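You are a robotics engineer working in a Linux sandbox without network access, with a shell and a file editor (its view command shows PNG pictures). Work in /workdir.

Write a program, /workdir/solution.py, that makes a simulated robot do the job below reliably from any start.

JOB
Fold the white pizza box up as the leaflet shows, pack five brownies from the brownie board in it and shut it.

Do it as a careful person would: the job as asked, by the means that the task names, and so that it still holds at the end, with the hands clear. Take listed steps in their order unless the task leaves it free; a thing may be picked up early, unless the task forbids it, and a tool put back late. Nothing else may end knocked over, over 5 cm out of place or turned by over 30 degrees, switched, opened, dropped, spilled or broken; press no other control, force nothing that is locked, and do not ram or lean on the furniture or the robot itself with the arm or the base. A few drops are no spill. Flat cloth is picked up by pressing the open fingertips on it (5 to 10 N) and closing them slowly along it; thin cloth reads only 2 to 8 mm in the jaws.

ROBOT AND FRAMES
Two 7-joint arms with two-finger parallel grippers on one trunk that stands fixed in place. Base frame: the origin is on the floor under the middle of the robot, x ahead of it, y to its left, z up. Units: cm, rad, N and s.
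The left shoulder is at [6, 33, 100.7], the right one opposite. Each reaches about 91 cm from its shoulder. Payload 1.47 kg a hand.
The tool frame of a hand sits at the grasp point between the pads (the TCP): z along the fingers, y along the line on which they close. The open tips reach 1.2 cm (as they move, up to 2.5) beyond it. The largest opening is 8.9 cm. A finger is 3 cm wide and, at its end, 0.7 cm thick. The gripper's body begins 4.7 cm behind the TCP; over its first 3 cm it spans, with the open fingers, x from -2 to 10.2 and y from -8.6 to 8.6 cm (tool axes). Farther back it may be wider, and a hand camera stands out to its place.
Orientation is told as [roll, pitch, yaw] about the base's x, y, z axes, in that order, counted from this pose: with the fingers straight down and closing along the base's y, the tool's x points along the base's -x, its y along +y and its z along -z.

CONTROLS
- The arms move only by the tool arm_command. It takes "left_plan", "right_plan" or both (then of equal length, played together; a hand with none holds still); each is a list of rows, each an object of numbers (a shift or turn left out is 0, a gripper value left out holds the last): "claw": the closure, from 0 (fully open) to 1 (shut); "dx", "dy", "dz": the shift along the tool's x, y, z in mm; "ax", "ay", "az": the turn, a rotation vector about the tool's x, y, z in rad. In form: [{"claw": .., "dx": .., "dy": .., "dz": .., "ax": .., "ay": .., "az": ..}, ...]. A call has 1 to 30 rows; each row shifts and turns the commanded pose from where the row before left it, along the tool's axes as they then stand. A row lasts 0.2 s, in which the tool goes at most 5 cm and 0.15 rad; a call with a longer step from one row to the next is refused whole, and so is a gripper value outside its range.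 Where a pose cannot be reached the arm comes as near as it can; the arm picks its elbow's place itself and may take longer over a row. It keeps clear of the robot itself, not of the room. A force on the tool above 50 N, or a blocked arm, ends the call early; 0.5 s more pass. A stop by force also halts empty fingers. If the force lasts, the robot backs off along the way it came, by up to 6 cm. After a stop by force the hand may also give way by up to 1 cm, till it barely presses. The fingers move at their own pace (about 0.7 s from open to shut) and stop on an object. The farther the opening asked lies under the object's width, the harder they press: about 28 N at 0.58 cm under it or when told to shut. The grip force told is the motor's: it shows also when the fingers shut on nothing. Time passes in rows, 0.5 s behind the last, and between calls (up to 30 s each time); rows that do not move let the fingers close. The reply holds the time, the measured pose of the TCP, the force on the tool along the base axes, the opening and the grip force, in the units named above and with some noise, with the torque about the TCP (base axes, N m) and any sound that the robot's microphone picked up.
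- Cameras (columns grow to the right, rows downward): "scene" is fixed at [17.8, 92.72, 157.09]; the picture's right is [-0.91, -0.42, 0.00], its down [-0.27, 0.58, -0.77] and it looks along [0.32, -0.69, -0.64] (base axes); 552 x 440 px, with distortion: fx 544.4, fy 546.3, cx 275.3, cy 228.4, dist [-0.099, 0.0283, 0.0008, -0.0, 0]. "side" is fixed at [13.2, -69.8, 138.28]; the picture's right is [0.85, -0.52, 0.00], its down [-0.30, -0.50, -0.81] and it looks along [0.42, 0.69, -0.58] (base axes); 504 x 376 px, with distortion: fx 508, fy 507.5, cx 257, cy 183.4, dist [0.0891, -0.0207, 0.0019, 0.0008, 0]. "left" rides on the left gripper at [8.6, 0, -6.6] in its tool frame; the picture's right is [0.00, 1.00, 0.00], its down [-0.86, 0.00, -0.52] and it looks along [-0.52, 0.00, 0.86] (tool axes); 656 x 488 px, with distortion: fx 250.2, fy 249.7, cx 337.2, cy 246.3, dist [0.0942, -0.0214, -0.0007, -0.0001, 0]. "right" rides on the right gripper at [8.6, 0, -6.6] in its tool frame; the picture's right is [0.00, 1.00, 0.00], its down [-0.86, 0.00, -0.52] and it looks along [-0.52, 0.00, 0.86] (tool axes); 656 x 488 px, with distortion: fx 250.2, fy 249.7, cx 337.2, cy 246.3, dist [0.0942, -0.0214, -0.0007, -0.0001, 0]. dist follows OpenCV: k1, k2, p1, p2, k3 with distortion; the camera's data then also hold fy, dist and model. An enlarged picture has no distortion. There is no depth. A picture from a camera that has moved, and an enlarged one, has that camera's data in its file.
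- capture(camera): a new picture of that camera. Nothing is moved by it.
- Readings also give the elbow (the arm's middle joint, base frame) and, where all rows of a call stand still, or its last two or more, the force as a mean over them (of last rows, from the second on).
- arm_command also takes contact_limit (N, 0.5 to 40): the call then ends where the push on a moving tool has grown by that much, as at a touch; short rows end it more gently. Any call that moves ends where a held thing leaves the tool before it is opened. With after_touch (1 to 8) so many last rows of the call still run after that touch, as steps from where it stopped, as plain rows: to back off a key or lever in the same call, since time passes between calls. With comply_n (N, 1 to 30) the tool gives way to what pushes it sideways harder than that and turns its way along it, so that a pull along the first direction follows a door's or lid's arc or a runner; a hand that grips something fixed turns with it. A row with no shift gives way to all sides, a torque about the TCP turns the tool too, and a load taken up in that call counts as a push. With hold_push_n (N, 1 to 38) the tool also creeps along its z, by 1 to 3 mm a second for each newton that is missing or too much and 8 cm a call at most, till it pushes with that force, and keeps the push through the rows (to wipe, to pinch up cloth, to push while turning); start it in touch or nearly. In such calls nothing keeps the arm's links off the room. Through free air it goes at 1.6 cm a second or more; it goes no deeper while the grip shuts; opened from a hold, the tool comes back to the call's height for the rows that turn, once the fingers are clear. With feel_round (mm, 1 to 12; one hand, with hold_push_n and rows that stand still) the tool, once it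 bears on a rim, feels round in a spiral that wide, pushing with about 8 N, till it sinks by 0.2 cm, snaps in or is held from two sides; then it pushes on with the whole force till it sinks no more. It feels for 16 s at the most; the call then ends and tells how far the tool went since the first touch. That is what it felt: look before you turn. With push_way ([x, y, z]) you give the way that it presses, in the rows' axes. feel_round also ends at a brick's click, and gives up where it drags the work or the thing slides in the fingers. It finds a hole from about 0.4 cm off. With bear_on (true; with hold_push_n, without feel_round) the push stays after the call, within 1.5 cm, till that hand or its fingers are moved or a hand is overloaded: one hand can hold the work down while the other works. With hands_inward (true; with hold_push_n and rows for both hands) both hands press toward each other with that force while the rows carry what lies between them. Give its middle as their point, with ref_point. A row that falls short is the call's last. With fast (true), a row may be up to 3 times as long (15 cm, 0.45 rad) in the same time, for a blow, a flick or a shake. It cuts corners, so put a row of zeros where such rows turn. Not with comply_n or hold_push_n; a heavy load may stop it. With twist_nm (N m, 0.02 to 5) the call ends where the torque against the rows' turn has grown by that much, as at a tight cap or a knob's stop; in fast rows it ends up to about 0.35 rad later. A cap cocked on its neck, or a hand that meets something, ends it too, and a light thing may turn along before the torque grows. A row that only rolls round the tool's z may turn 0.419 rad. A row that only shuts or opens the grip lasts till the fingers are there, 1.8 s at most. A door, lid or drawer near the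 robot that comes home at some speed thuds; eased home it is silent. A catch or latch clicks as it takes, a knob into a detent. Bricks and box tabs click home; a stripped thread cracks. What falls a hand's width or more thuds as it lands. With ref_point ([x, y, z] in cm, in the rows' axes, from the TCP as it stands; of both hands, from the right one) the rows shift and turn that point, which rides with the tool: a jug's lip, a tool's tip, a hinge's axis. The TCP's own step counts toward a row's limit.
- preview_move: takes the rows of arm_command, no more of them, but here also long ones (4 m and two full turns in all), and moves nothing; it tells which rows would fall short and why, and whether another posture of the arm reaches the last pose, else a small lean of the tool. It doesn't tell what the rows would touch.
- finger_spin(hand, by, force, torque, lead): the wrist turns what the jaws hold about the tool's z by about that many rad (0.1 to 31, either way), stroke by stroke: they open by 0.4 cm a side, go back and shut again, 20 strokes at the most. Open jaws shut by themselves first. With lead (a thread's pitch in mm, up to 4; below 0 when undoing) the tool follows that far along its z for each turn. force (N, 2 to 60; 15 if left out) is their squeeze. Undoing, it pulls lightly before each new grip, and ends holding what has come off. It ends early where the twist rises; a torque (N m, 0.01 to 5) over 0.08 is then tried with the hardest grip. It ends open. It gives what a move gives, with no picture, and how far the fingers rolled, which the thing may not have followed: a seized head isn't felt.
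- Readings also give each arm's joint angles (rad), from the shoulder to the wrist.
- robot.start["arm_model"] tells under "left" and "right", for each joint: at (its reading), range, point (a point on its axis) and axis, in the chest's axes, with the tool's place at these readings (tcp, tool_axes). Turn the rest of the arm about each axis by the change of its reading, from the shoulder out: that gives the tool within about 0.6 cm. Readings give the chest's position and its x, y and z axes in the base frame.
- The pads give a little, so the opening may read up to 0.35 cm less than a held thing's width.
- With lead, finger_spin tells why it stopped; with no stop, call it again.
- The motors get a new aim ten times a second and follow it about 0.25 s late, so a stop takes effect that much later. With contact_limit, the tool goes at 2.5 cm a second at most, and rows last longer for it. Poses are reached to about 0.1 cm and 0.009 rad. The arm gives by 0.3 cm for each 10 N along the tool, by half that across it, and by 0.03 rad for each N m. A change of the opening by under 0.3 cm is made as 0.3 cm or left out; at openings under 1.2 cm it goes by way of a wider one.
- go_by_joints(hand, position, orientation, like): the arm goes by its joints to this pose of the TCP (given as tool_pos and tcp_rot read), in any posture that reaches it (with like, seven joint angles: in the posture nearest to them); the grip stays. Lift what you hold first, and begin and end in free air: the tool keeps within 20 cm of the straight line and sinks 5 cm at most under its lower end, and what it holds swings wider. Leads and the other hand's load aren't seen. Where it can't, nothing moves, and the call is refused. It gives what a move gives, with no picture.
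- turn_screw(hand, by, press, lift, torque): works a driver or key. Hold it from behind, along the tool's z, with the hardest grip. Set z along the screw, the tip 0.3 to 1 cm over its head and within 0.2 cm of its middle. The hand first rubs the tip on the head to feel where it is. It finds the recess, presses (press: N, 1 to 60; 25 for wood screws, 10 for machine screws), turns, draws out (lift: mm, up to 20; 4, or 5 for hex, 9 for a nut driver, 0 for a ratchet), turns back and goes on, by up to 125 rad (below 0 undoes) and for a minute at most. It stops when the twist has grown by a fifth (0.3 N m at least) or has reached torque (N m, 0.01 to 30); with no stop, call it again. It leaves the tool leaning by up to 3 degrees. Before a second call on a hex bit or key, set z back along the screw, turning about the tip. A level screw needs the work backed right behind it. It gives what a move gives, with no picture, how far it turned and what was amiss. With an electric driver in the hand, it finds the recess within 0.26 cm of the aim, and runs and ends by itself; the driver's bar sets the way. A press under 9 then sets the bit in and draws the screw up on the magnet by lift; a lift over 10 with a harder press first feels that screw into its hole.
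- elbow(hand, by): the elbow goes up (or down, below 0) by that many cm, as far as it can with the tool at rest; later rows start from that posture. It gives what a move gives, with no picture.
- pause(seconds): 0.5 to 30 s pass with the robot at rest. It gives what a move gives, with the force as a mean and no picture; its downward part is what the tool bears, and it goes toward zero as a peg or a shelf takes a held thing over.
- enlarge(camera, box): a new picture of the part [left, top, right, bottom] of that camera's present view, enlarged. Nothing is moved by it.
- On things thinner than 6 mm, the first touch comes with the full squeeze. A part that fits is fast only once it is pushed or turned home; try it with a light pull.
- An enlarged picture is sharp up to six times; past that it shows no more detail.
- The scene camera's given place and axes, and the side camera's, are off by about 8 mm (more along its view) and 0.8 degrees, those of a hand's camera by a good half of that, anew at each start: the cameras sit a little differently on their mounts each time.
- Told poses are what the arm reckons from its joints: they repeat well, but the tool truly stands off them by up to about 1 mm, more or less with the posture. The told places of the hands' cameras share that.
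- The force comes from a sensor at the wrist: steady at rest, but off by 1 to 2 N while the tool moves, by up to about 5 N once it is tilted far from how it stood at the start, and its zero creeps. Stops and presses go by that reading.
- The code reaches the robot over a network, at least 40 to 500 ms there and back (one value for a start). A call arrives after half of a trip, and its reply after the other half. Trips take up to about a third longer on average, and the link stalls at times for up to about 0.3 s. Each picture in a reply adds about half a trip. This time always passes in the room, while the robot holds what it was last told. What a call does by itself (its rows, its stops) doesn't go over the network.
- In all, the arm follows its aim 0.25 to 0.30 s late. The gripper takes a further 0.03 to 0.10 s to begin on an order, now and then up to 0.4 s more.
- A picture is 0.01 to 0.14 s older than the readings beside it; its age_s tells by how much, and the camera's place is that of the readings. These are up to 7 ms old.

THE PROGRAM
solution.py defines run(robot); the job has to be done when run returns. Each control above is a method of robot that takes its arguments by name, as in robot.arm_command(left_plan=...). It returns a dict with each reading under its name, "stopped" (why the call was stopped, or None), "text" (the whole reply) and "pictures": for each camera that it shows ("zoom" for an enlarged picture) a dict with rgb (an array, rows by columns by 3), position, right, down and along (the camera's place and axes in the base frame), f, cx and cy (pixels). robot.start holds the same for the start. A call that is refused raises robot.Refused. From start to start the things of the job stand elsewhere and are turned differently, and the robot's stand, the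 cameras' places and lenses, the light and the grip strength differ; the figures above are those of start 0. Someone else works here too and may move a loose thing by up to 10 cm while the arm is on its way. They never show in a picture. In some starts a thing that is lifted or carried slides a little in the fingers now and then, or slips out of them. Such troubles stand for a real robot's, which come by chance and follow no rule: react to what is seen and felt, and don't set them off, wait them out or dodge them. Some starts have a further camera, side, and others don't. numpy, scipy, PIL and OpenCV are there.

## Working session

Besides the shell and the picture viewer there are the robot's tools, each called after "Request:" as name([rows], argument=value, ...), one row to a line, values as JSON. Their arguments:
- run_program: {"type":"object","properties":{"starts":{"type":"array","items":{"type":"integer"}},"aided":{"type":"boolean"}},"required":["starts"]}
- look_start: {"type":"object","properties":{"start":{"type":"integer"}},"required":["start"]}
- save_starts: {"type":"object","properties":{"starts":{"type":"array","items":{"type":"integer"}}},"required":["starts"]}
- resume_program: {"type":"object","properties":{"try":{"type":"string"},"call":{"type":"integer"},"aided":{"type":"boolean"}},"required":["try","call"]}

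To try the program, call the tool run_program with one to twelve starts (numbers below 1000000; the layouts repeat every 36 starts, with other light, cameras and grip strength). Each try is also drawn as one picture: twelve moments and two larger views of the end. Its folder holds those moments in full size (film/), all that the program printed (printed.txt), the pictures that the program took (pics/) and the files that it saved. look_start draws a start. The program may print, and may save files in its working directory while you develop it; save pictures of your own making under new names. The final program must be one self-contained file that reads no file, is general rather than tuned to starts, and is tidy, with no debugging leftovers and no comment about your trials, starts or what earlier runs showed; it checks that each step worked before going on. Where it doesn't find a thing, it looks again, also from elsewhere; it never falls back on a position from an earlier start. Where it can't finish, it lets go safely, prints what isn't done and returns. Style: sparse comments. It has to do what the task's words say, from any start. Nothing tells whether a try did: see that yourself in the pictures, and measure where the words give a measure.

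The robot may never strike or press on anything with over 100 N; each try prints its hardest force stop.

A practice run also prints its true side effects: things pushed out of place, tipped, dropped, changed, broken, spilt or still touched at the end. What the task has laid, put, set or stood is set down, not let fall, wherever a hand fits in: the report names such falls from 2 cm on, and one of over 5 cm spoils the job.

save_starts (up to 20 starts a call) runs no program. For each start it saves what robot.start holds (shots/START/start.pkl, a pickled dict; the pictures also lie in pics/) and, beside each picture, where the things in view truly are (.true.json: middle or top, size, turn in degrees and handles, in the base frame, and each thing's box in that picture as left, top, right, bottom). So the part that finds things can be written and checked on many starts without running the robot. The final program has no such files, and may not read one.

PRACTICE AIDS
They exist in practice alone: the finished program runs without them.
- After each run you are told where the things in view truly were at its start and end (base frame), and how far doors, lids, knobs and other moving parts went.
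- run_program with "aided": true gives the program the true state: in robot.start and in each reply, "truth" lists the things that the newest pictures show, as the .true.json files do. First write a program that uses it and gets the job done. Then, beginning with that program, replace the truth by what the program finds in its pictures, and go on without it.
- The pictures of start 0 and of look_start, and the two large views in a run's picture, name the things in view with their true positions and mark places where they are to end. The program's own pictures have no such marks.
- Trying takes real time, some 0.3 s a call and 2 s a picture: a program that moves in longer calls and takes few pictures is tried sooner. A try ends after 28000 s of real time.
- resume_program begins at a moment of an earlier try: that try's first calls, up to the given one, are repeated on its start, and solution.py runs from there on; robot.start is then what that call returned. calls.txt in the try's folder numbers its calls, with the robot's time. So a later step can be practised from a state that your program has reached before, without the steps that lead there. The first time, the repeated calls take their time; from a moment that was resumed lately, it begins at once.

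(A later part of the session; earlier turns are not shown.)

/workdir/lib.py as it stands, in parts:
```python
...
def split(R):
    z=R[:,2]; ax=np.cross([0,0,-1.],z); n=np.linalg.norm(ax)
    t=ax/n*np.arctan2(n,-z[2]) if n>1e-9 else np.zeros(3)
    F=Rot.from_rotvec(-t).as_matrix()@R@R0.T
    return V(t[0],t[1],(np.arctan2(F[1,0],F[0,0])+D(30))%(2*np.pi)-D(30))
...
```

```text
start 168: the program ran to its end; ended at 675 s after 392 calls; force stops 0; side effects: none; picture: runs/107_start168/film.png
truly, at the start (base frame, cm): white pizza box middle [52.1, 10.0, 74.1], turned 0.0 degrees; brownie middle [64.8, -31.1, 75.9], turned 97.0 degrees; white pizza box inside top [52.1, 10.2, 74.3], turned 0.0 degrees; brownie middle [63.6, -23.8, 75.9], turned 105.0 degrees; brownie middle [56.5, -32.5, 75.9], turned 96.0 degrees; brownie middle [47.5, -30.3, 75.9], turned 100.0 degrees; brownie middle [55.2, -25.2, 75.9], turned 102.0 degrees; white pizza box left side middle [40.4, 9.9, 74.1], turned to 0.0 degrees (shut 90.0, open 0.0); white pizza box left front ear middle [40.5, -2.3, 74.1], turned to -0.0 degrees (shut 90.0, open 0.0); brownie board middle [55.8, -28.8, 74.5], turned 100.0 degrees; white pizza box left back ear middle [40.4, 22.1, 74.1], turned to 0.0 degrees (shut 90.0, open 0.0); white pizza box front wall middle [52.2, -2.2, 74.1], turned to -0.0 degrees (shut 90.0, open 0.0); white pizza box wall top middle [52.2, -5.1, 74.1], turned to -0.0 degrees (shut 90.0, open 0.0); white pizza box back wall middle [52.1, 22.2, 74.1], turned to -0.0 degrees (shut 90.0, open 0.0); white pizza box inner wall middle [52.2, -8.0, 74.1], turned to 0.0 degrees (shut 90.0, open 0.0); white pizza box right side middle [63.8, 10.0, 74.1], turned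 to 0.0 degrees (shut 90.0, open 0.0)
truly, at the end (base frame, cm): white pizza box middle [51.5, 1.1, 74.1], turned 0.0 degrees; brownie middle [55.9, -2.0, 75.2], turned -180.0 degrees; white pizza box inside top [51.5, 1.2, 74.3], turned 0.0 degrees; brownie middle [56.5, 5.0, 75.2], turned 91.0 degrees; brownie middle [51.6, 1.5, 75.2], turned 90.0 degrees; brownie middle [46.5, 4.9, 75.2], turned 90.0 degrees; brownie middle [46.8, -2.1, 75.2], turned 91.0 degrees; white pizza box wall top middle [51.6, -8.3, 79.3], turned to 82.1 degrees (shut 90.0, open 0.0); white pizza box front wall middle [51.6, -8.6, 76.7], turned to 89.5 degrees (shut 90.0, open 0.0); white pizza box right front ear middle [57.8, -8.2, 76.7], turned to 89.6 degrees (shut 90.0, open 0.0); white pizza box inner wall middle [51.6, -7.9, 76.8], turned to 97.0 degrees (shut 90.0, open 0.0); white pizza box lid flap middle [51.6, -7.6, 76.5], turned to 88.0 degrees (shut 90.0, open 0.0); white pizza box back wall middle [51.4, 10.7, 76.7], turned to 89.9 degrees (shut 90.0, open 0.0); white pizza box right back ear middle [57.7, 10.4, 76.7], turned to 89.7 degrees (shut 90.0, open 0.0); white pizza box left front ear middle [45.3, -8.3, 76.7], turned to 89.6 degrees (shut 90.0, open 0.0); white pizza box left back ear middle [45.1, 10.4, 76.7], turned to 89.6 degrees (shut 90.0, open 0.0)
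truly, parts that move: white pizza box left side turns from 90 (shut) to 0 (open) degrees: 0 at the start, 0 to 141.7 on the way, 89.4 at the end; white pizza box left front ear turns from 90 (shut) to 0 (open) degrees: -0 at the start, -14.7 to 150 on the way, 89.6 at the end; white pizza box left back ear turns from 90 (shut) to 0 (open) degrees: 0 at the start, -14.7 to 156.2 on the way, 89.6 at the end; white pizza box front wall turns from 90 (shut) to 0 (open) degrees: -0 at the start, -0 to 90.7 on the way, 89.5 at the end; white pizza box wall top turns from 90 (shut) to 0 (open) degrees: -0 at the start, -0 to 97.1 on the way, 82.1 at the end; white pizza box back wall turns from 90 (shut) to 0 (open) degrees: -0 at the start, -0.7 to 90.5 on the way, 89.9 at the end; white pizza box inner wall turns from 90 (shut) to 0 (open) degrees: 0 at the start, -0.1 to 107.8 on the way, 97 at the end; white pizza box right side turns from 90 (shut) to 0 (open) degrees: 0 at the start, 0 to 138.4 on the way, 89.4 at the end
pack a brownie: the brownie is not in the fingers
The box is folded, holds five brownies and is shut.

start 169: the program ran to its end; ended at 683 s after 384 calls; force stops 0; side effects: none; picture: runs/107_start169/film.png
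truly, at the start (base frame, cm): white pizza box middle [61.0, 0.5, 74.2], turned 38.0 degrees; brownie middle [68.0, -24.4, 76.1], turned -81.0 degrees; white pizza box inside top [60.9, 0.6, 74.3], turned 38.0 degrees; brownie middle [69.6, -31.5, 76.0], turned -74.0 degrees; brownie middle [59.7, -26.3, 76.1], turned -79.0 degrees; brownie middle [77.1, -26.0, 76.0], turned -77.0 degrees; brownie middle [61.4, -33.4, 76.0], turned -72.0 degrees; white pizza box left back ear middle [44.3, 3.0, 74.2], turned to 0.0 degrees (shut 90.0, open 0.0); white pizza box back wall middle [53.5, 10.2, 74.2], turned to 0.0 degrees (shut 90.0, open 0.0); white pizza box left side middle [51.7, -6.7, 74.1], turned to 0.0 degrees (shut 90.0, open 0.0); white pizza box left lid wing middle [37.7, 13.2, 74.1], turned to 0.0 degrees (shut 90.0, open 0.0); white pizza box lid middle [46.3, 19.4, 74.2], turned to -0.0 degrees (shut 90.0, open 0.0); brownie board middle [68.8, -27.9, 74.6], turned -77.0 degrees; white pizza box right back ear middle [62.8, 17.3, 74.2], turned to 0.0 degrees (shut 90.0, open 0.0); white pizza box left front ear middle [59.2, -16.4, 74.1], turned to 0.0 degrees (shut 90.0, open 0.0); white pizza box right side middle [70.2, 7.6, 74.2], turned to -0.0 degrees (shut 90.0, open 0.0)
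truly, at the end (base frame, cm): white pizza box middle [53.0, 0.9, 74.1], turned -1.0 degrees; brownie middle [58.1, 4.7, 75.2], turned -90.0 degrees; white pizza box inside top [53.0, 1.0, 74.3], turned -1.0 degrees; brownie middle [58.0, -2.2, 75.2], turned -90.0 degrees; brownie middle [53.0, 1.2, 75.2], turned -90.0 degrees; brownie middle [48.2, 4.7, 75.2], turned 180.0 degrees; brownie middle [47.7, -2.1, 75.2], turned -90.0 degrees; white pizza box wall top middle [52.9, -8.5, 79.3], turned to 82.1 degrees (shut 90.0, open 0.0); white pizza box front wall middle [52.9, -8.8, 76.7], turned to 89.5 degrees (shut 90.0, open 0.0); white pizza box inner wall middle [52.9, -8.1, 76.8], turned to 97.0 degrees (shut 90.0, open 0.0); white pizza box right front ear middle [59.1, -8.5, 76.7], turned to 89.6 degrees (shut 90.0, open 0.0); white pizza box lid flap middle [52.9, -7.7, 76.5], turned to 87.9 degrees (shut 90.0, open 0.0); white pizza box back wall middle [53.1, 10.5, 76.7], turned to 89.8 degrees (shut 90.0, open 0.0); white pizza box right back ear middle [59.4, 10.1, 76.7], turned to 90.2 degrees (shut 90.0, open 0.0); white pizza box left front ear middle [46.7, -8.4, 76.7], turned to 89.6 degrees (shut 90.0, open 0.0); white pizza box left back ear middle [46.8, 10.3, 76.7], turned to 89.6 degrees (shut 90.0, open 0.0)
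truly, parts that move: white pizza box left back ear turns from 90 (shut) to 0 (open) degrees: 0 at the start, -13.1 to 156.2 on the way, 89.6 at the end; white pizza box back wall turns from 90 (shut) to 0 (open) degrees: 0 at the start, -0.5 to 90.5 on the way, 89.8 at the end; white pizza box left side turns from 90 (shut) to 0 (open) degrees: 0 at the start, 0 to 140.9 on the way, 89.4 at the end; white pizza box left lid wing turns from 90 (shut) to 0 (open) degrees: 0 at the start, 0 to 157.4 on the way, 91.6 at the end; white pizza box lid turns from 90 (shut) to 0 (open) degrees: -0 at the start, -1.2 to 92.3 on the way, 92.3 at the end; white pizza box right back ear turns from 90 (shut) to 0 (open) degrees: 0 at the start, -7.3 to 154.7 on the way, 90.2 at the end; white pizza box left front ear turns from 90 (shut) to 0 (open) degrees: 0 at the start, -13.1 to 146.7 on the way, 89.6 at the end; white pizza box right side turns from 90 (shut) to 0 (open) degrees: -0 at the start, -0 to 138.1 on the way, 89.9 at the end
The box is folded, holds five brownies and is shut.

start 170: the program ran to its end; ended at 657 s after 365 calls; force stops 0; side effects: none; picture: runs/107_start170/film.png
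truly, at the start (base frame, cm): white pizza box middle [54.6, -9.8, 74.2], turned -13.0 degrees; brownie middle [62.7, -38.3, 75.9], turned -81.0 degrees; white pizza box inside top [54.7, -9.6, 74.3], turned -13.0 degrees; brownie middle [80.1, -38.7, 75.9], turned -79.0 degrees; brownie middle [64.1, -45.6, 75.9], turned -74.0 degrees; brownie middle [72.5, -43.9, 75.9], turned -76.0 degrees; brownie middle [71.1, -36.7, 75.9], turned -83.0 degrees; white pizza box left back ear middle [46.0, 4.7, 74.2], turned to -0.0 degrees (shut 90.0, open 0.0); white pizza box left side middle [43.2, -7.1, 74.2], turned to -0.0 degrees (shut 90.0, open 0.0); white pizza box back wall middle [57.4, 2.1, 74.2], turned to -0.1 degrees (shut 90.0, open 0.0); white pizza box left lid wing middle [49.8, 16.3, 74.1], turned to 0.0 degrees (shut 90.0, open 0.0); white pizza box lid middle [60.1, 13.5, 74.1], turned to 0.1 degrees (shut 90.0, open 0.0); white pizza box left front ear middle [40.5, -19.0, 74.2], turned to 0.0 degrees (shut 90.0, open 0.0); white pizza box inner wall middle [50.5, -27.3, 74.1], turned to 0.0 degrees (shut 90.0, open 0.0); white pizza box front wall middle [51.9, -21.7, 74.2], turned to 0.0 degrees (shut 90.0, open 0.0); white pizza box right back ear middle [68.8, -0.6, 74.2], turned to -0.0 degrees (shut 90.0, open 0.0)
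truly, at the end (base frame, cm): white pizza box middle [49.7, 0.7, 74.1], turned 0.0 degrees; brownie middle [54.6, 4.5, 75.2], turned -90.0 degrees; white pizza box inside top [49.7, 0.9, 74.3], turned 0.0 degrees; brownie middle [54.7, -2.3, 75.2], turned -90.0 degrees; brownie middle [49.5, 1.1, 75.2], turned -90.0 degrees; brownie middle [44.4, 4.5, 75.2], turned -90.0 degrees; brownie middle [44.4, -2.3, 75.2], turned -90.0 degrees; white pizza box wall top middle [49.6, -8.6, 79.3], turned to 81.8 degrees (shut 90.0, open 0.0); white pizza box front wall middle [49.6, -9.0, 76.7], turned to 89.5 degrees (shut 90.0, open 0.0); white pizza box inner wall middle [49.6, -8.3, 76.8], turned to 97.3 degrees (shut 90.0, open 0.0); white pizza box right front ear middle [55.9, -8.7, 76.7], turned to 89.6 degrees (shut 90.0, open 0.0); white pizza box lid flap middle [49.6, -7.9, 76.5], turned to 87.3 degrees (shut 90.0, open 0.0); white pizza box back wall middle [49.7, 10.4, 76.7], turned to 89.3 degrees (shut 90.0, open 0.0); white pizza box right back ear middle [56.1, 10.0, 76.7], turned to 89.6 degrees (shut 90.0, open 0.0); white pizza box left front ear middle [43.4, -8.6, 76.7], turned to 89.6 degrees (shut 90.0, open 0.0); white pizza box left back ear middle [43.4, 10.1, 76.7], turned to 89.6 degrees (shut 90.0, open 0.0)
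truly, parts that move: white pizza box left back ear turns from 90 (shut) to 0 (open) degrees: -0 at the start, -12.6 to 156.6 on the way, 89.6 at the end; white pizza box left side turns from 90 (shut) to 0 (open) degrees: -0 at the start, -0 to 140.6 on the way, 89.5 at the end; white pizza box back wall turns from 90 (shut) to 0 (open) degrees: -0.1 at the start, -0.4 to 90.5 on the way, 89.3 at the end; white pizza box left lid wing turns from 90 (shut) to 0 (open) degrees: 0 at the start, 0 to 158.1 on the way, 91.9 at the end; white pizza box lid turns from 90 (shut) to 0 (open) degrees: 0.1 at the start, -1.2 to 92.8 on the way, 92.8 at the end; white pizza box left front ear turns from 90 (shut) to 0 (open) degrees: 0 at the start, -12.6 to 147.5 on the way, 89.6 at the end; white pizza box inner wall turns from 90 (shut) to 0 (open) degrees: 0 at the start, -0.3 to 108.1 on the way, 97.3 at the end; white pizza box front wall turns from 90 (shut) to 0 (open) degrees: 0 at the start, -0.1 to 90.7 on the way, 89.5 at the end
The box is folded, holds five brownies and is shut.

start 171: the program ran to its end; ended at 683 s after 369 calls; force stops 1, the hardest at 57 N; side effects: none; picture: runs/107_start171/film.png
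truly, at the start (base frame, cm): white pizza box middle [63.2, -5.2, 74.1], turned 15.0 degrees; brownie middle [80.4, -33.4, 75.9], turned -109.0 degrees; white pizza box inside top [63.1, -5.1, 74.3], turned 15.0 degrees; brownie middle [70.3, -38.3, 75.9], turned -100.0 degrees; brownie middle [72.2, -31.2, 75.9], turned -108.0 degrees; brownie middle [87.6, -39.2, 75.9], turned -105.0 degrees; brownie middle [78.4, -40.6, 75.9], turned -103.0 degrees; white pizza box left back ear middle [48.7, 3.4, 74.1], turned to 0.0 degrees (shut 90.0, open 0.0); white pizza box left side middle [51.9, -8.3, 74.1], turned to 0.0 degrees (shut 90.0, open 0.0); white pizza box left lid wing middle [46.4, 15.3, 74.1], turned to 0.0 degrees (shut 90.0, open 0.0); white pizza box back wall middle [59.9, 6.6, 74.1], turned to -0.0 degrees (shut 90.0, open 0.0); white pizza box lid middle [56.8, 17.8, 74.1], turned to 0.0 degrees (shut 90.0, open 0.0); white pizza box left front ear middle [55.2, -20.1, 74.1], turned to -0.0 degrees (shut 90.0, open 0.0); white pizza box right back ear middle [71.2, 9.6, 74.1], turned to 0.0 degrees (shut 90.0, open 0.0); white pizza box lid flap middle [53.9, 28.7, 74.1], turned to 0.0 degrees (shut 90.0, open 0.0); white pizza box front wall middle [66.4, -17.0, 74.1], turned to -0.0 degrees (shut 90.0, open 0.0)
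truly, at the end (base frame, cm): white pizza box middle [55.9, 0.9, 74.1], turned -1.0 degrees; brownie middle [61.2, 4.5, 75.2], turned -91.0 degrees; white pizza box inside top [55.9, 1.0, 74.3], turned -1.0 degrees; brownie middle [60.8, -2.2, 75.2], turned -91.0 degrees; brownie middle [55.8, 1.2, 75.2], turned -91.0 degrees; brownie middle [51.0, 4.7, 75.2], turned -91.0 degrees; white pizza box wall top middle [55.7, -8.5, 79.3], turned to 82.1 degrees (shut 90.0, open 0.0); white pizza box front wall middle [55.7, -8.8, 76.7], turned to 89.5 degrees (shut 90.0, open 0.0); white pizza box right front ear middle [62.0, -8.6, 76.7], turned to 89.6 degrees (shut 90.0, open 0.0); white pizza box inner wall middle [55.7, -8.1, 76.8], turned to 97.2 degrees (shut 90.0, open 0.0); white pizza box back wall middle [56.1, 10.5, 76.7], turned to 89.8 degrees (shut 90.0, open 0.0); white pizza box lid flap middle [55.8, -7.7, 76.5], turned to 87.8 degrees (shut 90.0, open 0.0); white pizza box right back ear middle [62.5, 10.1, 76.7], turned to 89.6 degrees (shut 90.0, open 0.0); white pizza box left front ear middle [49.5, -8.3, 76.7], turned to 89.6 degrees (shut 90.0, open 0.0); white pizza box left back ear middle [49.8, 10.3, 76.7], turned to 89.6 degrees (shut 90.0, open 0.0); white pizza box lid middle [55.9, 1.4, 78.9], turned to 92.2 degrees (shut 90.0, open 0.0)
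truly, parts that move: white pizza box left back ear turns from 90 (shut) to 0 (open) degrees: 0 at the start, -16.7 to 155.2 on the way, 89.6 at the end; white pizza box left side turns from 90 (shut) to 0 (open) degrees: 0 at the start, 0 to 142.2 on the way, 89.4 at the end; white pizza box left lid wing turns from 90 (shut) to 0 (open) degrees: 0 at the start, 0 to 160.7 on the way, 93.4 at the end; white pizza box back wall turns from 90 (shut) to 0 (open) degrees: -0 at the start, -0.7 to 90.5 on the way, 89.8 at the end; white pizza box lid turns from 90 (shut) to 0 (open) degrees: 0 at the start, -1.2 to 92.2 on the way, 92.2 at the end; white pizza box left front ear turns from 90 (shut) to 0 (open) degrees: -0 at the start, -16.7 to 148.7 on the way, 89.6 at the end; white pizza box right back ear turns from 90 (shut) to 0 (open) degrees: 0 at the start, -7.5 to 154.8 on the way, 89.6 at the end; white pizza box lid flap turns from 90 (shut) to 0 (open) degrees: 0 at the start, 0 to 107 on the way, 87.8 at the end
fold the flap up: stopped in row 3 (right hand): the force on the tool passed its limit at 57 N (the readings are from after the stop)
The box is folded, holds five brownies and is shut.

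start 172: the program ran to its end; ended at 694 s after 380 calls; force stops 0; side effects: none; picture: runs/107_start172/film.png
truly, at the start (base frame, cm): white pizza box middle [58.6, 6.4, 74.1], turned 21.0 degrees; brownie middle [72.2, -29.8, 75.9], turned 68.0 degrees; white pizza box inside top [58.6, 6.6, 74.3], turned 21.0 degrees; brownie middle [61.3, -32.6, 75.9], turned 59.0 degrees; brownie middle [64.6, -26.0, 75.9], turned 66.0 degrees; brownie middle [68.9, -36.4, 75.9], turned 61.0 degrees; brownie middle [55.4, -25.4, 75.9], turned 63.0 degrees; white pizza box left side middle [47.7, 2.3, 74.1], turned to 0.0 degrees (shut 90.0, open 0.0); white pizza box left back ear middle [43.4, 13.7, 74.1], turned to 0.0 degrees (shut 90.0, open 0.0); white pizza box back wall middle [54.3, 17.9, 74.1], turned to -0.0 degrees (shut 90.0, open 0.0); white pizza box left front ear middle [52.0, -9.2, 74.1], turned to -0.0 degrees (shut 90.0, open 0.0); white pizza box left lid wing middle [40.0, 25.3, 74.1], turned to 0.0 degrees (shut 90.0, open 0.0); white pizza box front wall middle [62.9, -5.0, 74.1], turned to -0.0 degrees (shut 90.0, open 0.0); white pizza box lid middle [50.2, 28.8, 74.1], turned to 0.0 degrees (shut 90.0, open 0.0); white pizza box wall top middle [64.0, -7.7, 74.1], turned to -0.0 degrees (shut 90.0, open 0.0); white pizza box right side middle [69.6, 10.6, 74.1], turned to 0.0 degrees (shut 90.0, open 0.0)
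truly, at the end (base frame, cm): white pizza box middle [49.3, 0.9, 74.1], turned 1.0 degrees; brownie middle [54.2, 4.7, 75.2], turned 91.0 degrees; white pizza box inside top [49.3, 1.0, 74.3], turned 1.0 degrees; brownie middle [54.2, -2.1, 75.2], turned 91.0 degrees; brownie middle [49.3, 1.3, 75.2], turned 91.0 degrees; brownie middle [44.1, 4.6, 75.2], turned 91.0 degrees; brownie middle [44.3, -2.3, 75.2], turned 91.0 degrees; white pizza box wall top middle [49.5, -8.5, 79.3], turned to 82.0 degrees (shut 90.0, open 0.0); white pizza box front wall middle [49.5, -8.8, 76.7], turned to 89.5 degrees (shut 90.0, open 0.0); white pizza box inner wall middle [49.5, -8.1, 76.8], turned to 97.1 degrees (shut 90.0, open 0.0); white pizza box right front ear middle [55.7, -8.4, 76.7], turned to 89.6 degrees (shut 90.0, open 0.0); white pizza box lid flap middle [49.5, -7.7, 76.5], turned to 88.0 degrees (shut 90.0, open 0.0); white pizza box back wall middle [49.2, 10.5, 76.7], turned to 89.9 degrees (shut 90.0, open 0.0); white pizza box right back ear middle [55.5, 10.3, 76.7], turned to 89.8 degrees (shut 90.0, open 0.0); white pizza box left front ear middle [43.2, -8.6, 76.7], turned to 89.6 degrees (shut 90.0, open 0.0); white pizza box left back ear middle [42.9, 10.1, 76.7], turned to 89.6 degrees (shut 90.0, open 0.0)
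truly, parts that move: white pizza box left side turns from 90 (shut) to 0 (open) degrees: 0 at the start, 0 to 142 on the way, 89.4 at the end; white pizza box left back ear turns from 90 (shut) to 0 (open) degrees: 0 at the start, -16 to 152.8 on the way, 89.6 at the end; white pizza box back wall turns from 90 (shut) to 0 (open) degrees: -0 at the start, -0.6 to 90.5 on the way, 89.9 at the end; white pizza box left front ear turns from 90 (shut) to 0 (open) degrees: -0 at the start, -16 to 148.7 on the way, 89.6 at the end; white pizza box left lid wing turns from 90 (shut) to 0 (open) degrees: 0 at the start, 0 to 161.6 on the way, 94.1 at the end; white pizza box front wall turns from 90 (shut) to 0 (open) degrees: -0 at the start, -0.1 to 90.6 on the way, 89.5 at the end; white pizza box lid turns from 90 (shut) to 0 (open) degrees: 0 at the start, -1.2 to 92.2 on the way, 92.2 at the end; white pizza box wall top turns from 90 (shut) to 0 (open) degrees: -0 at the start, -0 to 97.1 on the way, 82 at the end
The box is folded, holds five brownies and is shut.

start 173: the program ran to its end; ended at 747 s after 358 calls; force stops 0; side effects: none; picture: runs/107_start173/film.png
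truly, at the start (base frame, cm): white pizza box middle [54.8, 5.1, 74.2], turned -4.0 degrees; brownie middle [56.1, -33.1, 75.9], turned -46.0 degrees; white pizza box inside top [54.9, 5.2, 74.3], turned -4.0 degrees; brownie middle [67.4, -32.1, 75.9], turned -41.0 degrees; brownie middle [70.6, -23.4, 75.9], turned -44.0 degrees; brownie middle [61.5, -38.3, 75.9], turned -39.0 degrees; brownie middle [62.0, -27.0, 75.9], turned -47.0 degrees; white pizza box left side middle [43.2, 5.9, 74.2], turned to -0.0 degrees (shut 90.0, open 0.0); white pizza box left front ear middle [42.3, -6.4, 74.2], turned to 0.0 degrees (shut 90.0, open 0.0); white pizza box left back ear middle [44.0, 18.0, 74.2], turned to -0.0 degrees (shut 90.0, open 0.0); white pizza box front wall middle [54.0, -7.1, 74.2], turned to 0.0 degrees (shut 90.0, open 0.0); white pizza box wall top middle [53.8, -10.0, 74.2], turned to 0.0 degrees (shut 90.0, open 0.0); white pizza box back wall middle [55.7, 17.3, 74.2], turned to -0.1 degrees (shut 90.0, open 0.0); white pizza box inner wall middle [53.6, -12.9, 74.1], turned to 0.0 degrees (shut 90.0, open 0.0); brownie board middle [64.7, -29.6, 74.5], turned -44.0 degrees; white pizza box left lid wing middle [45.8, 30.0, 74.1], turned to 0.0 degrees (shut 90.0, open 0.0)
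truly, at the end (base frame, cm): white pizza box middle [48.9, 0.8, 74.1], turned 0.0 degrees; brownie middle [53.9, 4.5, 75.2], turned 0.0 degrees; white pizza box inside top [48.9, 0.9, 74.3], turned 0.0 degrees; brownie middle [53.7, -2.4, 75.2], turned 0.0 degrees; brownie middle [48.9, 1.0, 75.2], turned -90.0 degrees; brownie middle [43.7, 4.5, 75.2], turned 0.0 degrees; brownie middle [43.9, -2.4, 75.2], turned -90.0 degrees; white pizza box wall top middle [48.9, -8.6, 79.3], turned to 82.6 degrees (shut 90.0, open 0.0); white pizza box front wall middle [48.9, -8.9, 76.7], turned to 89.5 degrees (shut 90.0, open 0.0); white pizza box inner wall middle [48.9, -8.2, 76.8], turned to 96.5 degrees (shut 90.0, open 0.0); white pizza box right front ear middle [55.2, -8.6, 76.7], turned to 89.6 degrees (shut 90.0, open 0.0); white pizza box lid flap middle [48.9, -7.8, 76.5], turned to 86.4 degrees (shut 90.0, open 0.0); white pizza box back wall middle [49.0, 10.5, 76.7], turned to 88.5 degrees (shut 90.0, open 0.0); white pizza box right back ear middle [55.3, 10.1, 76.7], turned to 90.1 degrees (shut 90.0, open 0.0); white pizza box left front ear middle [42.7, -8.6, 76.7], turned to 89.6 degrees (shut 90.0, open 0.0); white pizza box left back ear middle [42.6, 10.1, 76.7], turned to 89.5 degrees (shut 90.0, open 0.0)
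truly, parts that move: white pizza box left side turns from 90 (shut) to 0 (open) degrees: -0 at the start, -0 to 141.6 on the way, 89.5 at the end; white pizza box left front ear turns from 90 (shut) to 0 (open) degrees: 0 at the start, -14.6 to 147.2 on the way, 89.6 at the end; white pizza box left back ear turns from 90 (shut) to 0 (open) degrees: -0 at the start, -14.5 to 153.1 on the way, 89.5 at the end; white pizza box front wall turns from 90 (shut) to 0 (open) degrees: 0 at the start, -0.1 to 90.6 on the way, 89.5 at the end; white pizza box wall top turns from 90 (shut) to 0 (open) degrees: 0 at the start, 0 to 97.1 on the way, 82.6 at the end; white pizza box back wall turns from 90 (shut) to 0 (open) degrees: -0.1 at the start, -0.4 to 90.5 on the way, 88.5 at the end; white pizza box inner wall turns from 90 (shut) to 0 (open) degrees: 0 at the start, -0.3 to 108 on the way, 96.5 at the end; white pizza box left lid wing turns from 90 (shut) to 0 (open) degrees: 0 at the start, 0 to 162 on the way, 94.7 at the end
The box is folded, holds five brownies and is shut.

start 174: the program ran to its end; ended at 781 s after 386 calls; force stops 0; side effects: none; picture: runs/107_start174/film.png
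truly, at the start (base frame, cm): white pizza box middle [51.7, 8.1, 74.2], turned -2.0 degrees; brownie middle [56.8, -20.8, 75.9], turned -113.0 degrees; white pizza box inside top [51.7, 8.3, 74.3], turned -2.0 degrees; brownie middle [48.7, -18.0, 75.9], turned -111.0 degrees; brownie middle [54.3, -27.8, 75.9], turned -106.0 degrees; brownie middle [63.6, -27.1, 75.9], turned -109.0 degrees; brownie middle [46.3, -25.0, 75.9], turned -104.0 degrees; brownie board middle [55.6, -24.3, 74.5], turned -109.0 degrees; white pizza box left side middle [40.0, 8.5, 74.2], turned to -0.0 degrees (shut 90.0, open 0.0); white pizza box left front ear middle [39.6, -3.8, 74.2], turned to 0.0 degrees (shut 90.0, open 0.0); white pizza box inner wall middle [51.2, -9.9, 74.1], turned to 0.0 degrees (shut 90.0, open 0.0); white pizza box left back ear middle [40.4, 20.6, 74.2], turned to -0.0 degrees (shut 90.0, open 0.0); white pizza box front wall middle [51.3, -4.1, 74.2], turned to 0.0 degrees (shut 90.0, open 0.0); white pizza box wall top middle [51.2, -7.0, 74.2], turned to 0.0 degrees (shut 90.0, open 0.0); white pizza box back wall middle [52.1, 20.3, 74.2], turned to -0.1 degrees (shut 90.0, open 0.0); white pizza box right front ear middle [63.0, -4.5, 74.2], turned to 0.0 degrees (shut 90.0, open 0.0)
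truly, at the end (base frame, cm): white pizza box middle [51.3, 1.0, 74.1], turned -1.0 degrees; brownie middle [56.2, 4.7, 75.2], turned -90.0 degrees; white pizza box inside top [51.3, 1.1, 74.3], turned -1.0 degrees; brownie middle [56.2, -2.1, 75.2], turned -90.0 degrees; brownie middle [51.2, 1.4, 75.2], turned -91.0 degrees; brownie middle [46.3, 4.7, 75.2], turned -90.0 degrees; brownie middle [46.1, -2.0, 75.2], turned -90.0 degrees; white pizza box wall top middle [51.2, -8.4, 79.3], turned to 81.9 degrees (shut 90.0, open 0.0); white pizza box front wall middle [51.2, -8.7, 76.7], turned to 89.5 degrees (shut 90.0, open 0.0); white pizza box inner wall middle [51.2, -8.0, 76.8], turned to 97.3 degrees (shut 90.0, open 0.0); white pizza box right front ear middle [57.5, -8.4, 76.7], turned to 89.6 degrees (shut 90.0, open 0.0); white pizza box lid flap middle [51.2, -7.6, 76.5], turned to 87.4 degrees (shut 90.0, open 0.0); white pizza box back wall middle [51.4, 10.7, 76.7], turned to 89.4 degrees (shut 90.0, open 0.0); white pizza box right back ear middle [57.7, 10.3, 76.7], turned to 89.6 degrees (shut 90.0, open 0.0); white pizza box left front ear middle [45.0, -8.3, 76.7], turned to 89.6 degrees (shut 90.0, open 0.0); white pizza box left back ear middle [45.1, 10.4, 76.7], turned to 89.6 degrees (shut 90.0, open 0.0)
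truly, parts that move: white pizza box left side turns from 90 (shut) to 0 (open) degrees: -0 at the start, -0 to 141.9 on the way, 89.5 at the end; white pizza box left front ear turns from 90 (shut) to 0 (open) degrees: 0 at the start, -15.3 to 149.5 on the way, 89.6 at the end; white pizza box inner wall turns from 90 (shut) to 0 (open) degrees: 0 at the start, -0.3 to 108.4 on the way, 97.3 at the end; white pizza box left back ear turns from 90 (shut) to 0 (open) degrees: -0 at the start, -15.2 to 158.2 on the way, 89.6 at the end; white pizza box front wall turns from 90 (shut) to 0 (open) degrees: 0 at the start, 0 to 90.7 on the way, 89.5 at the end; white pizza box wall top turns from 90 (shut) to 0 (open) degrees: 0 at the start, 0 to 96.7 on the way, 81.9 at the end; white pizza box back wall turns from 90 (shut) to 0 (open) degrees: -0.1 at the start, -1 to 90.5 on the way, 89.4 at the end; white pizza box right front ear turns from 90 (shut) to 0 (open) degrees: 0 at the start, -7.9 to 148 on the way, 89.6 at the end
The box is folded, holds five brownies and is shut.

start 175: the program ran to its end; ended at 671 s after 367 calls; force stops 0; side effects: none; picture: runs/107_start175/film.png
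truly, at the start (base frame, cm): white pizza box middle [46.2, 9.4, 74.1], turned -25.0 degrees; brownie middle [61.0, -28.1, 75.9], turned -98.0 degrees; white pizza box inside top [46.3, 9.5, 74.3], turned -25.0 degrees; brownie middle [44.7, -21.9, 75.9], turned -101.0 degrees; brownie middle [52.0, -30.5, 75.9], turned -96.0 degrees; brownie middle [43.6, -29.2, 75.9], turned -93.0 degrees; brownie middle [53.1, -23.2, 75.9], turned -102.0 degrees; brownie board middle [52.6, -26.8, 74.5], turned -98.0 degrees; white pizza box front wall middle [41.2, -1.8, 74.1], turned to -0.0 degrees (shut 90.0, open 0.0); white pizza box wall top middle [40.0, -4.4, 74.1], turned to -0.0 degrees (shut 90.0, open 0.0); white pizza box left front ear middle [30.5, 3.1, 74.1], turned to -0.0 degrees (shut 90.0, open 0.0); white pizza box inner wall middle [38.8, -7.0, 74.1], turned to 0.0 degrees (shut 90.0, open 0.0); white pizza box left side middle [35.6, 14.2, 74.1], turned to 0.0 degrees (shut 90.0, open 0.0); white pizza box right front ear middle [51.8, -6.6, 74.1], turned to -0.0 degrees (shut 90.0, open 0.0); white pizza box right side middle [56.9, 4.5, 74.1], turned to 0.0 degrees (shut 90.0, open 0.0); white pizza box back wall middle [51.3, 20.5, 74.1], turned to -0.0 degrees (shut 90.0, open 0.0)
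truly, at the end (base frame, cm): white pizza box middle [49.8, 0.8, 74.1], turned 0.0 degrees; brownie middle [54.6, 4.5, 75.2], turned -90.0 degrees; white pizza box inside top [49.8, 1.0, 74.3], turned 0.0 degrees; brownie middle [54.5, -2.3, 75.2], turned -90.0 degrees; brownie middle [49.6, 1.2, 75.2], turned -90.0 degrees; brownie middle [44.4, 4.5, 75.2], turned -90.0 degrees; brownie middle [44.6, -2.3, 75.2], turned -90.0 degrees; white pizza box wall top middle [49.8, -8.5, 79.3], turned to 82.0 degrees (shut 90.0, open 0.0); white pizza box front wall middle [49.8, -8.9, 76.7], turned to 89.5 degrees (shut 90.0, open 0.0); white pizza box inner wall middle [49.8, -8.2, 76.8], turned to 97.1 degrees (shut 90.0, open 0.0); white pizza box right front ear middle [56.1, -8.5, 76.7], turned to 89.6 degrees (shut 90.0, open 0.0); white pizza box lid flap middle [49.8, -7.8, 76.5], turned to 87.9 degrees (shut 90.0, open 0.0); white pizza box back wall middle [49.8, 10.5, 76.7], turned to 89.7 degrees (shut 90.0, open 0.0); white pizza box right back ear middle [56.1, 10.2, 76.7], turned to 89.6 degrees (shut 90.0, open 0.0); white pizza box left front ear middle [43.6, -8.5, 76.7], turned to 89.6 degrees (shut 90.0, open 0.0); white pizza box left back ear middle [43.5, 10.1, 76.7], turned to 89.6 degrees (shut 90.0, open 0.0)
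truly, parts that move: white pizza box front wall turns from 90 (shut) to 0 (open) degrees: -0 at the start, -0 to 90.6 on the way, 89.5 at the end; white pizza box wall top turns from 90 (shut) to 0 (open) degrees: -0 at the start, -0 to 96.9 on the way, 82 at the end; white pizza box left front ear turns from 90 (shut) to 0 (open) degrees: -0 at the start, -16.3 to 147.8 on the way, 89.6 at the end; white pizza box inner wall turns from 90 (shut) to 0 (open) degrees: 0 at the start, -0.1 to 108.7 on the way, 97.1 at the end; white pizza box left side turns from 90 (shut) to 0 (open) degrees: 0 at the start, 0 to 142.1 on the way, 89.5 at the end; white pizza box right front ear turns from 90 (shut) to 0 (open) degrees: -0 at the start, -10.2 to 149.7 on the way, 89.6 at the end; white pizza box right side turns from 90 (shut) to 0 (open) degrees: 0 at the start, 0 to 139.5 on the way, 89.5 at the end; white pizza box back wall turns from 90 (shut) to 0 (open) degrees: -0 at the start, -0.4 to 90.5 on the way, 89.7 at the end
The box is folded, holds five brownies and is shut.

start 176: the program ran to its end; ended at 640 s after 363 calls; force stops 0; side effects: none; picture: runs/107_start176/film.png
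truly, at the start (base frame, cm): white pizza box middle [59.5, 10.6, 74.1], turned 21.0 degrees; brownie middle [55.7, -34.8, 75.9], turned -84.0 degrees; white pizza box inside top [59.5, 10.8, 74.3], turned 21.0 degrees; brownie middle [72.7, -31.0, 75.9], turned -90.0 degrees; brownie middle [64.2, -34.8, 75.9], turned -87.0 degrees; brownie middle [55.7, -27.4, 75.9], turned -92.0 degrees; brownie middle [64.2, -27.4, 75.9], turned -93.0 degrees; white pizza box left side middle [48.6, 6.4, 74.1], turned to 0.0 degrees (shut 90.0, open 0.0); white pizza box left back ear middle [44.2, 17.7, 74.1], turned to 0.0 degrees (shut 90.0, open 0.0); white pizza box left front ear middle [53.1, -5.0, 74.1], turned to -0.0 degrees (shut 90.0, open 0.0); white pizza box back wall middle [55.1, 22.0, 74.1], turned to -0.0 degrees (shut 90.0, open 0.0); white pizza box left lid wing middle [40.8, 29.4, 74.1], turned to 0.0 degrees (shut 90.0, open 0.0); white pizza box front wall middle [64.0, -0.8, 74.1], turned to -0.0 degrees (shut 90.0, open 0.0); white pizza box wall top middle [65.0, -3.5, 74.1], turned to -0.0 degrees (shut 90.0, open 0.0); white pizza box lid middle [50.9, 32.9, 74.1], turned to -0.0 degrees (shut 90.0, open 0.0); white pizza box inner wall middle [66.0, -6.1, 74.1], turned to -0.0 degrees (shut 90.0, open 0.0)
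truly, at the end (base frame, cm): white pizza box middle [53.1, 1.3, 74.1], turned -1.0 degrees; brownie middle [57.9, 5.1, 75.2], turned -90.0 degrees; white pizza box inside top [53.1, 1.5, 74.3], turned -1.0 degrees; brownie middle [57.7, -1.7, 75.2], turned -90.0 degrees; brownie middle [52.8, 1.7, 75.2], turned -90.0 degrees; brownie middle [47.7, 5.2, 75.2], turned -90.0 degrees; brownie middle [47.7, -1.5, 75.2], turned -90.0 degrees; white pizza box wall top middle [53.0, -8.0, 79.3], turned to 81.9 degrees (shut 90.0, open 0.0); white pizza box front wall middle [53.0, -8.3, 76.7], turned to 89.5 degrees (shut 90.0, open 0.0); white pizza box inner wall middle [53.0, -7.6, 76.8], turned to 97.2 degrees (shut 90.0, open 0.0); white pizza box right front ear middle [59.2, -8.1, 76.7], turned to 89.6 degrees (shut 90.0, open 0.0); white pizza box lid flap middle [53.0, -7.2, 76.5], turned to 86.5 degrees (shut 90.0, open 0.0); white pizza box back wall middle [53.2, 11.1, 76.7], turned to 88.7 degrees (shut 90.0, open 0.0); white pizza box right back ear middle [59.5, 10.6, 76.7], turned to 89.5 degrees (shut 90.0, open 0.0); white pizza box left front ear middle [46.7, -7.9, 76.7], turned to 89.6 degrees (shut 90.0, open 0.0); white pizza box left back ear middle [46.9, 10.8, 76.7], turned to 89.5 degrees (shut 90.0, open 0.0)
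truly, parts that move: white pizza box left side turns from 90 (shut) to 0 (open) degrees: 0 at the start, 0 to 141.7 on the way, 89.5 at the end; white pizza box left back ear turns from 90 (shut) to 0 (open) degrees: 0 at the start, -14.7 to 156.9 on the way, 89.5 at the end; white pizza box left front ear turns from 90 (shut) to 0 (open) degrees: -0 at the start, -14.7 to 151.3 on the way, 89.6 at the end; white pizza box back wall turns from 90 (shut) to 0 (open) degrees: -0 at the start, -0.4 to 90.5 on the way, 88.7 at the end; white pizza box left lid wing turns from 90 (shut) to 0 (open) degrees: 0 at the start, 0 to 157.5 on the way, 91.8 at the end; white pizza box front wall turns from 90 (shut) to 0 (open) degrees: -0 at the start, -0 to 90.7 on the way, 89.5 at the end; white pizza box wall top turns from 90 (shut) to 0 (open) degrees: -0 at the start, -0 to 96.7 on the way, 81.9 at the end; white pizza box lid turns from 90 (shut) to 0 (open) degrees: -0 at the start, -1.2 to 93.4 on the way, 93.4 at the end
The box is folded, holds five brownies and is shut.
```

```bash
cd /workdir; ls runs/107_start171/film runs/107_start171/pics | tail -32 | tr '\n' ' '; cat > V <<'E'
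#!/usr/bin/env python3
# ./V run: per start, the last look into the box and the last look at the shut box
import sys,glob,cv2,numpy as np
ims=[]
for d in sorted(glob.glob(f'/workdir/runs/{sys.argv[1]}_*')):
    R=sorted(glob.glob(d+'/pics/*_right.png')); a,b=(cv2.resize(cv2.imread(p)[:330,90:590],(250,165),interpolation=cv2.INTER_AREA) for p in R[-2:])
    im=np.hstack([a,b]); cv2.putText(im,d.split('start')[1],(4,18),0,.6,(0,0,255),2); ims.append(im)
while len(ims)%3: ims.append(0*ims[0])
cv2.imwrite('/workdir/v/a.png',np.vstack([np.hstack(ims[i:i+3]) for i in range(0,len(ims),3)]))
E
chmod +x V; ./V 107
```

```text
318_right.json 318_right.png 332_right.json 332_right.png 334_right.json 334_right.png 337_right.json 337_right.png 340_right.json 340_right.png 352_right.json 352_right.png 354_right.json 354_right.png 357_right.json 357_right.png 359_right.json 359_right.png 372_right.json 372_right.png 374_right.json 374_right.png 377_right.json 377_right.png 379_right.json 379_right.png 392_right.json 392_right.png 416_left.json 416_left.png 417_right.json 417_right.png 
```

View /workdir/v/a.png

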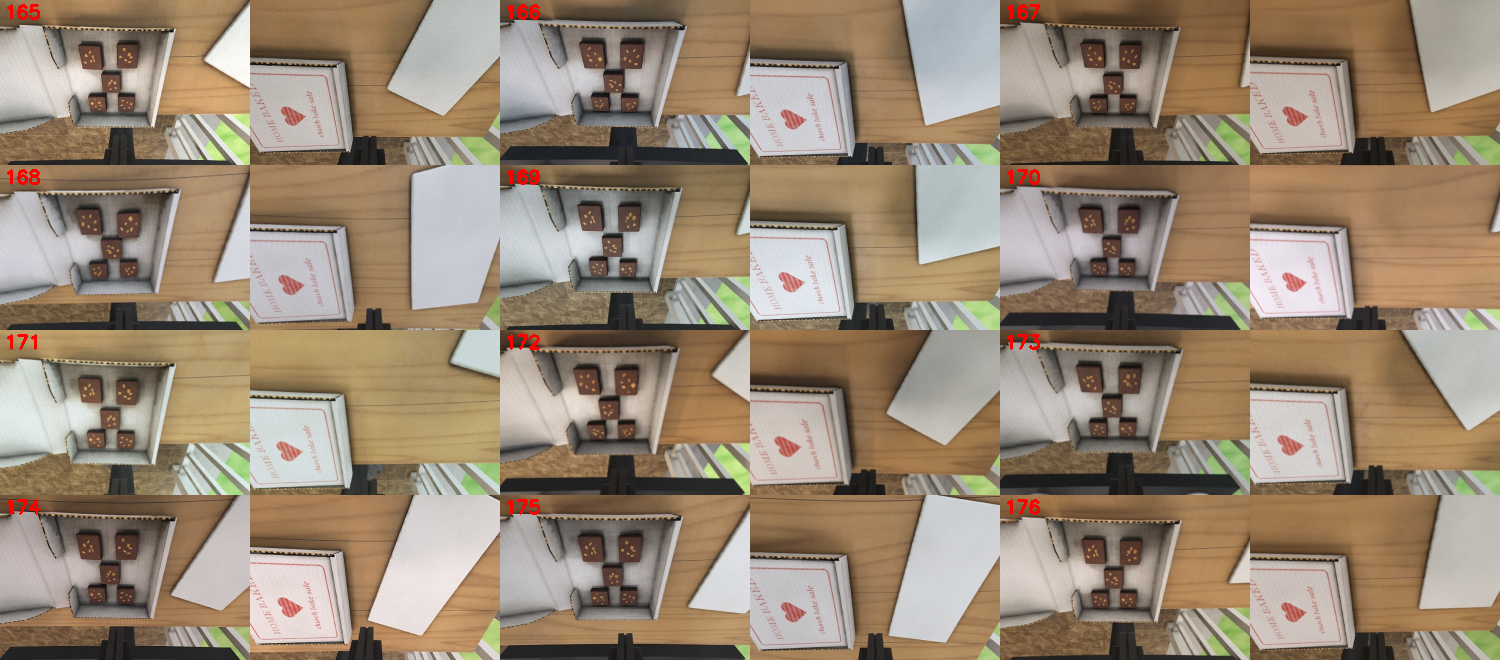

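```bash
cd /workdir && cmp solution.py final_107.bak && echo same && wc -l solution.py && cat V
```

```text
same
1675 solution.py
#!/usr/bin/env python3
# ./V run: per start, the last look into the box and the last look at the shut box
import sys,glob,cv2,numpy as np
ims=[]
for d in sorted(glob.glob(f'/workdir/runs/{sys.argv[1]}_*')):
    R=sorted(glob.glob(d+'/pics/*_right.png')); a,b=(cv2.resize(cv2.imread(p)[:330,90:590],(250,165),interpolation=cv2.INTER_AREA) for p in R[-2:])
    im=np.hstack([a,b]); cv2.putText(im,d.split('start')[1],(4,18),0,.6,(0,0,255),2); ims.append(im)
while len(ims)%3: ims.append(0*ims[0])
cv2.imwrite('/workdir/v/a.png',np.vstack([np.hstack(ims[i:i+3]) for i in range(0,len(ims),3)]))
```

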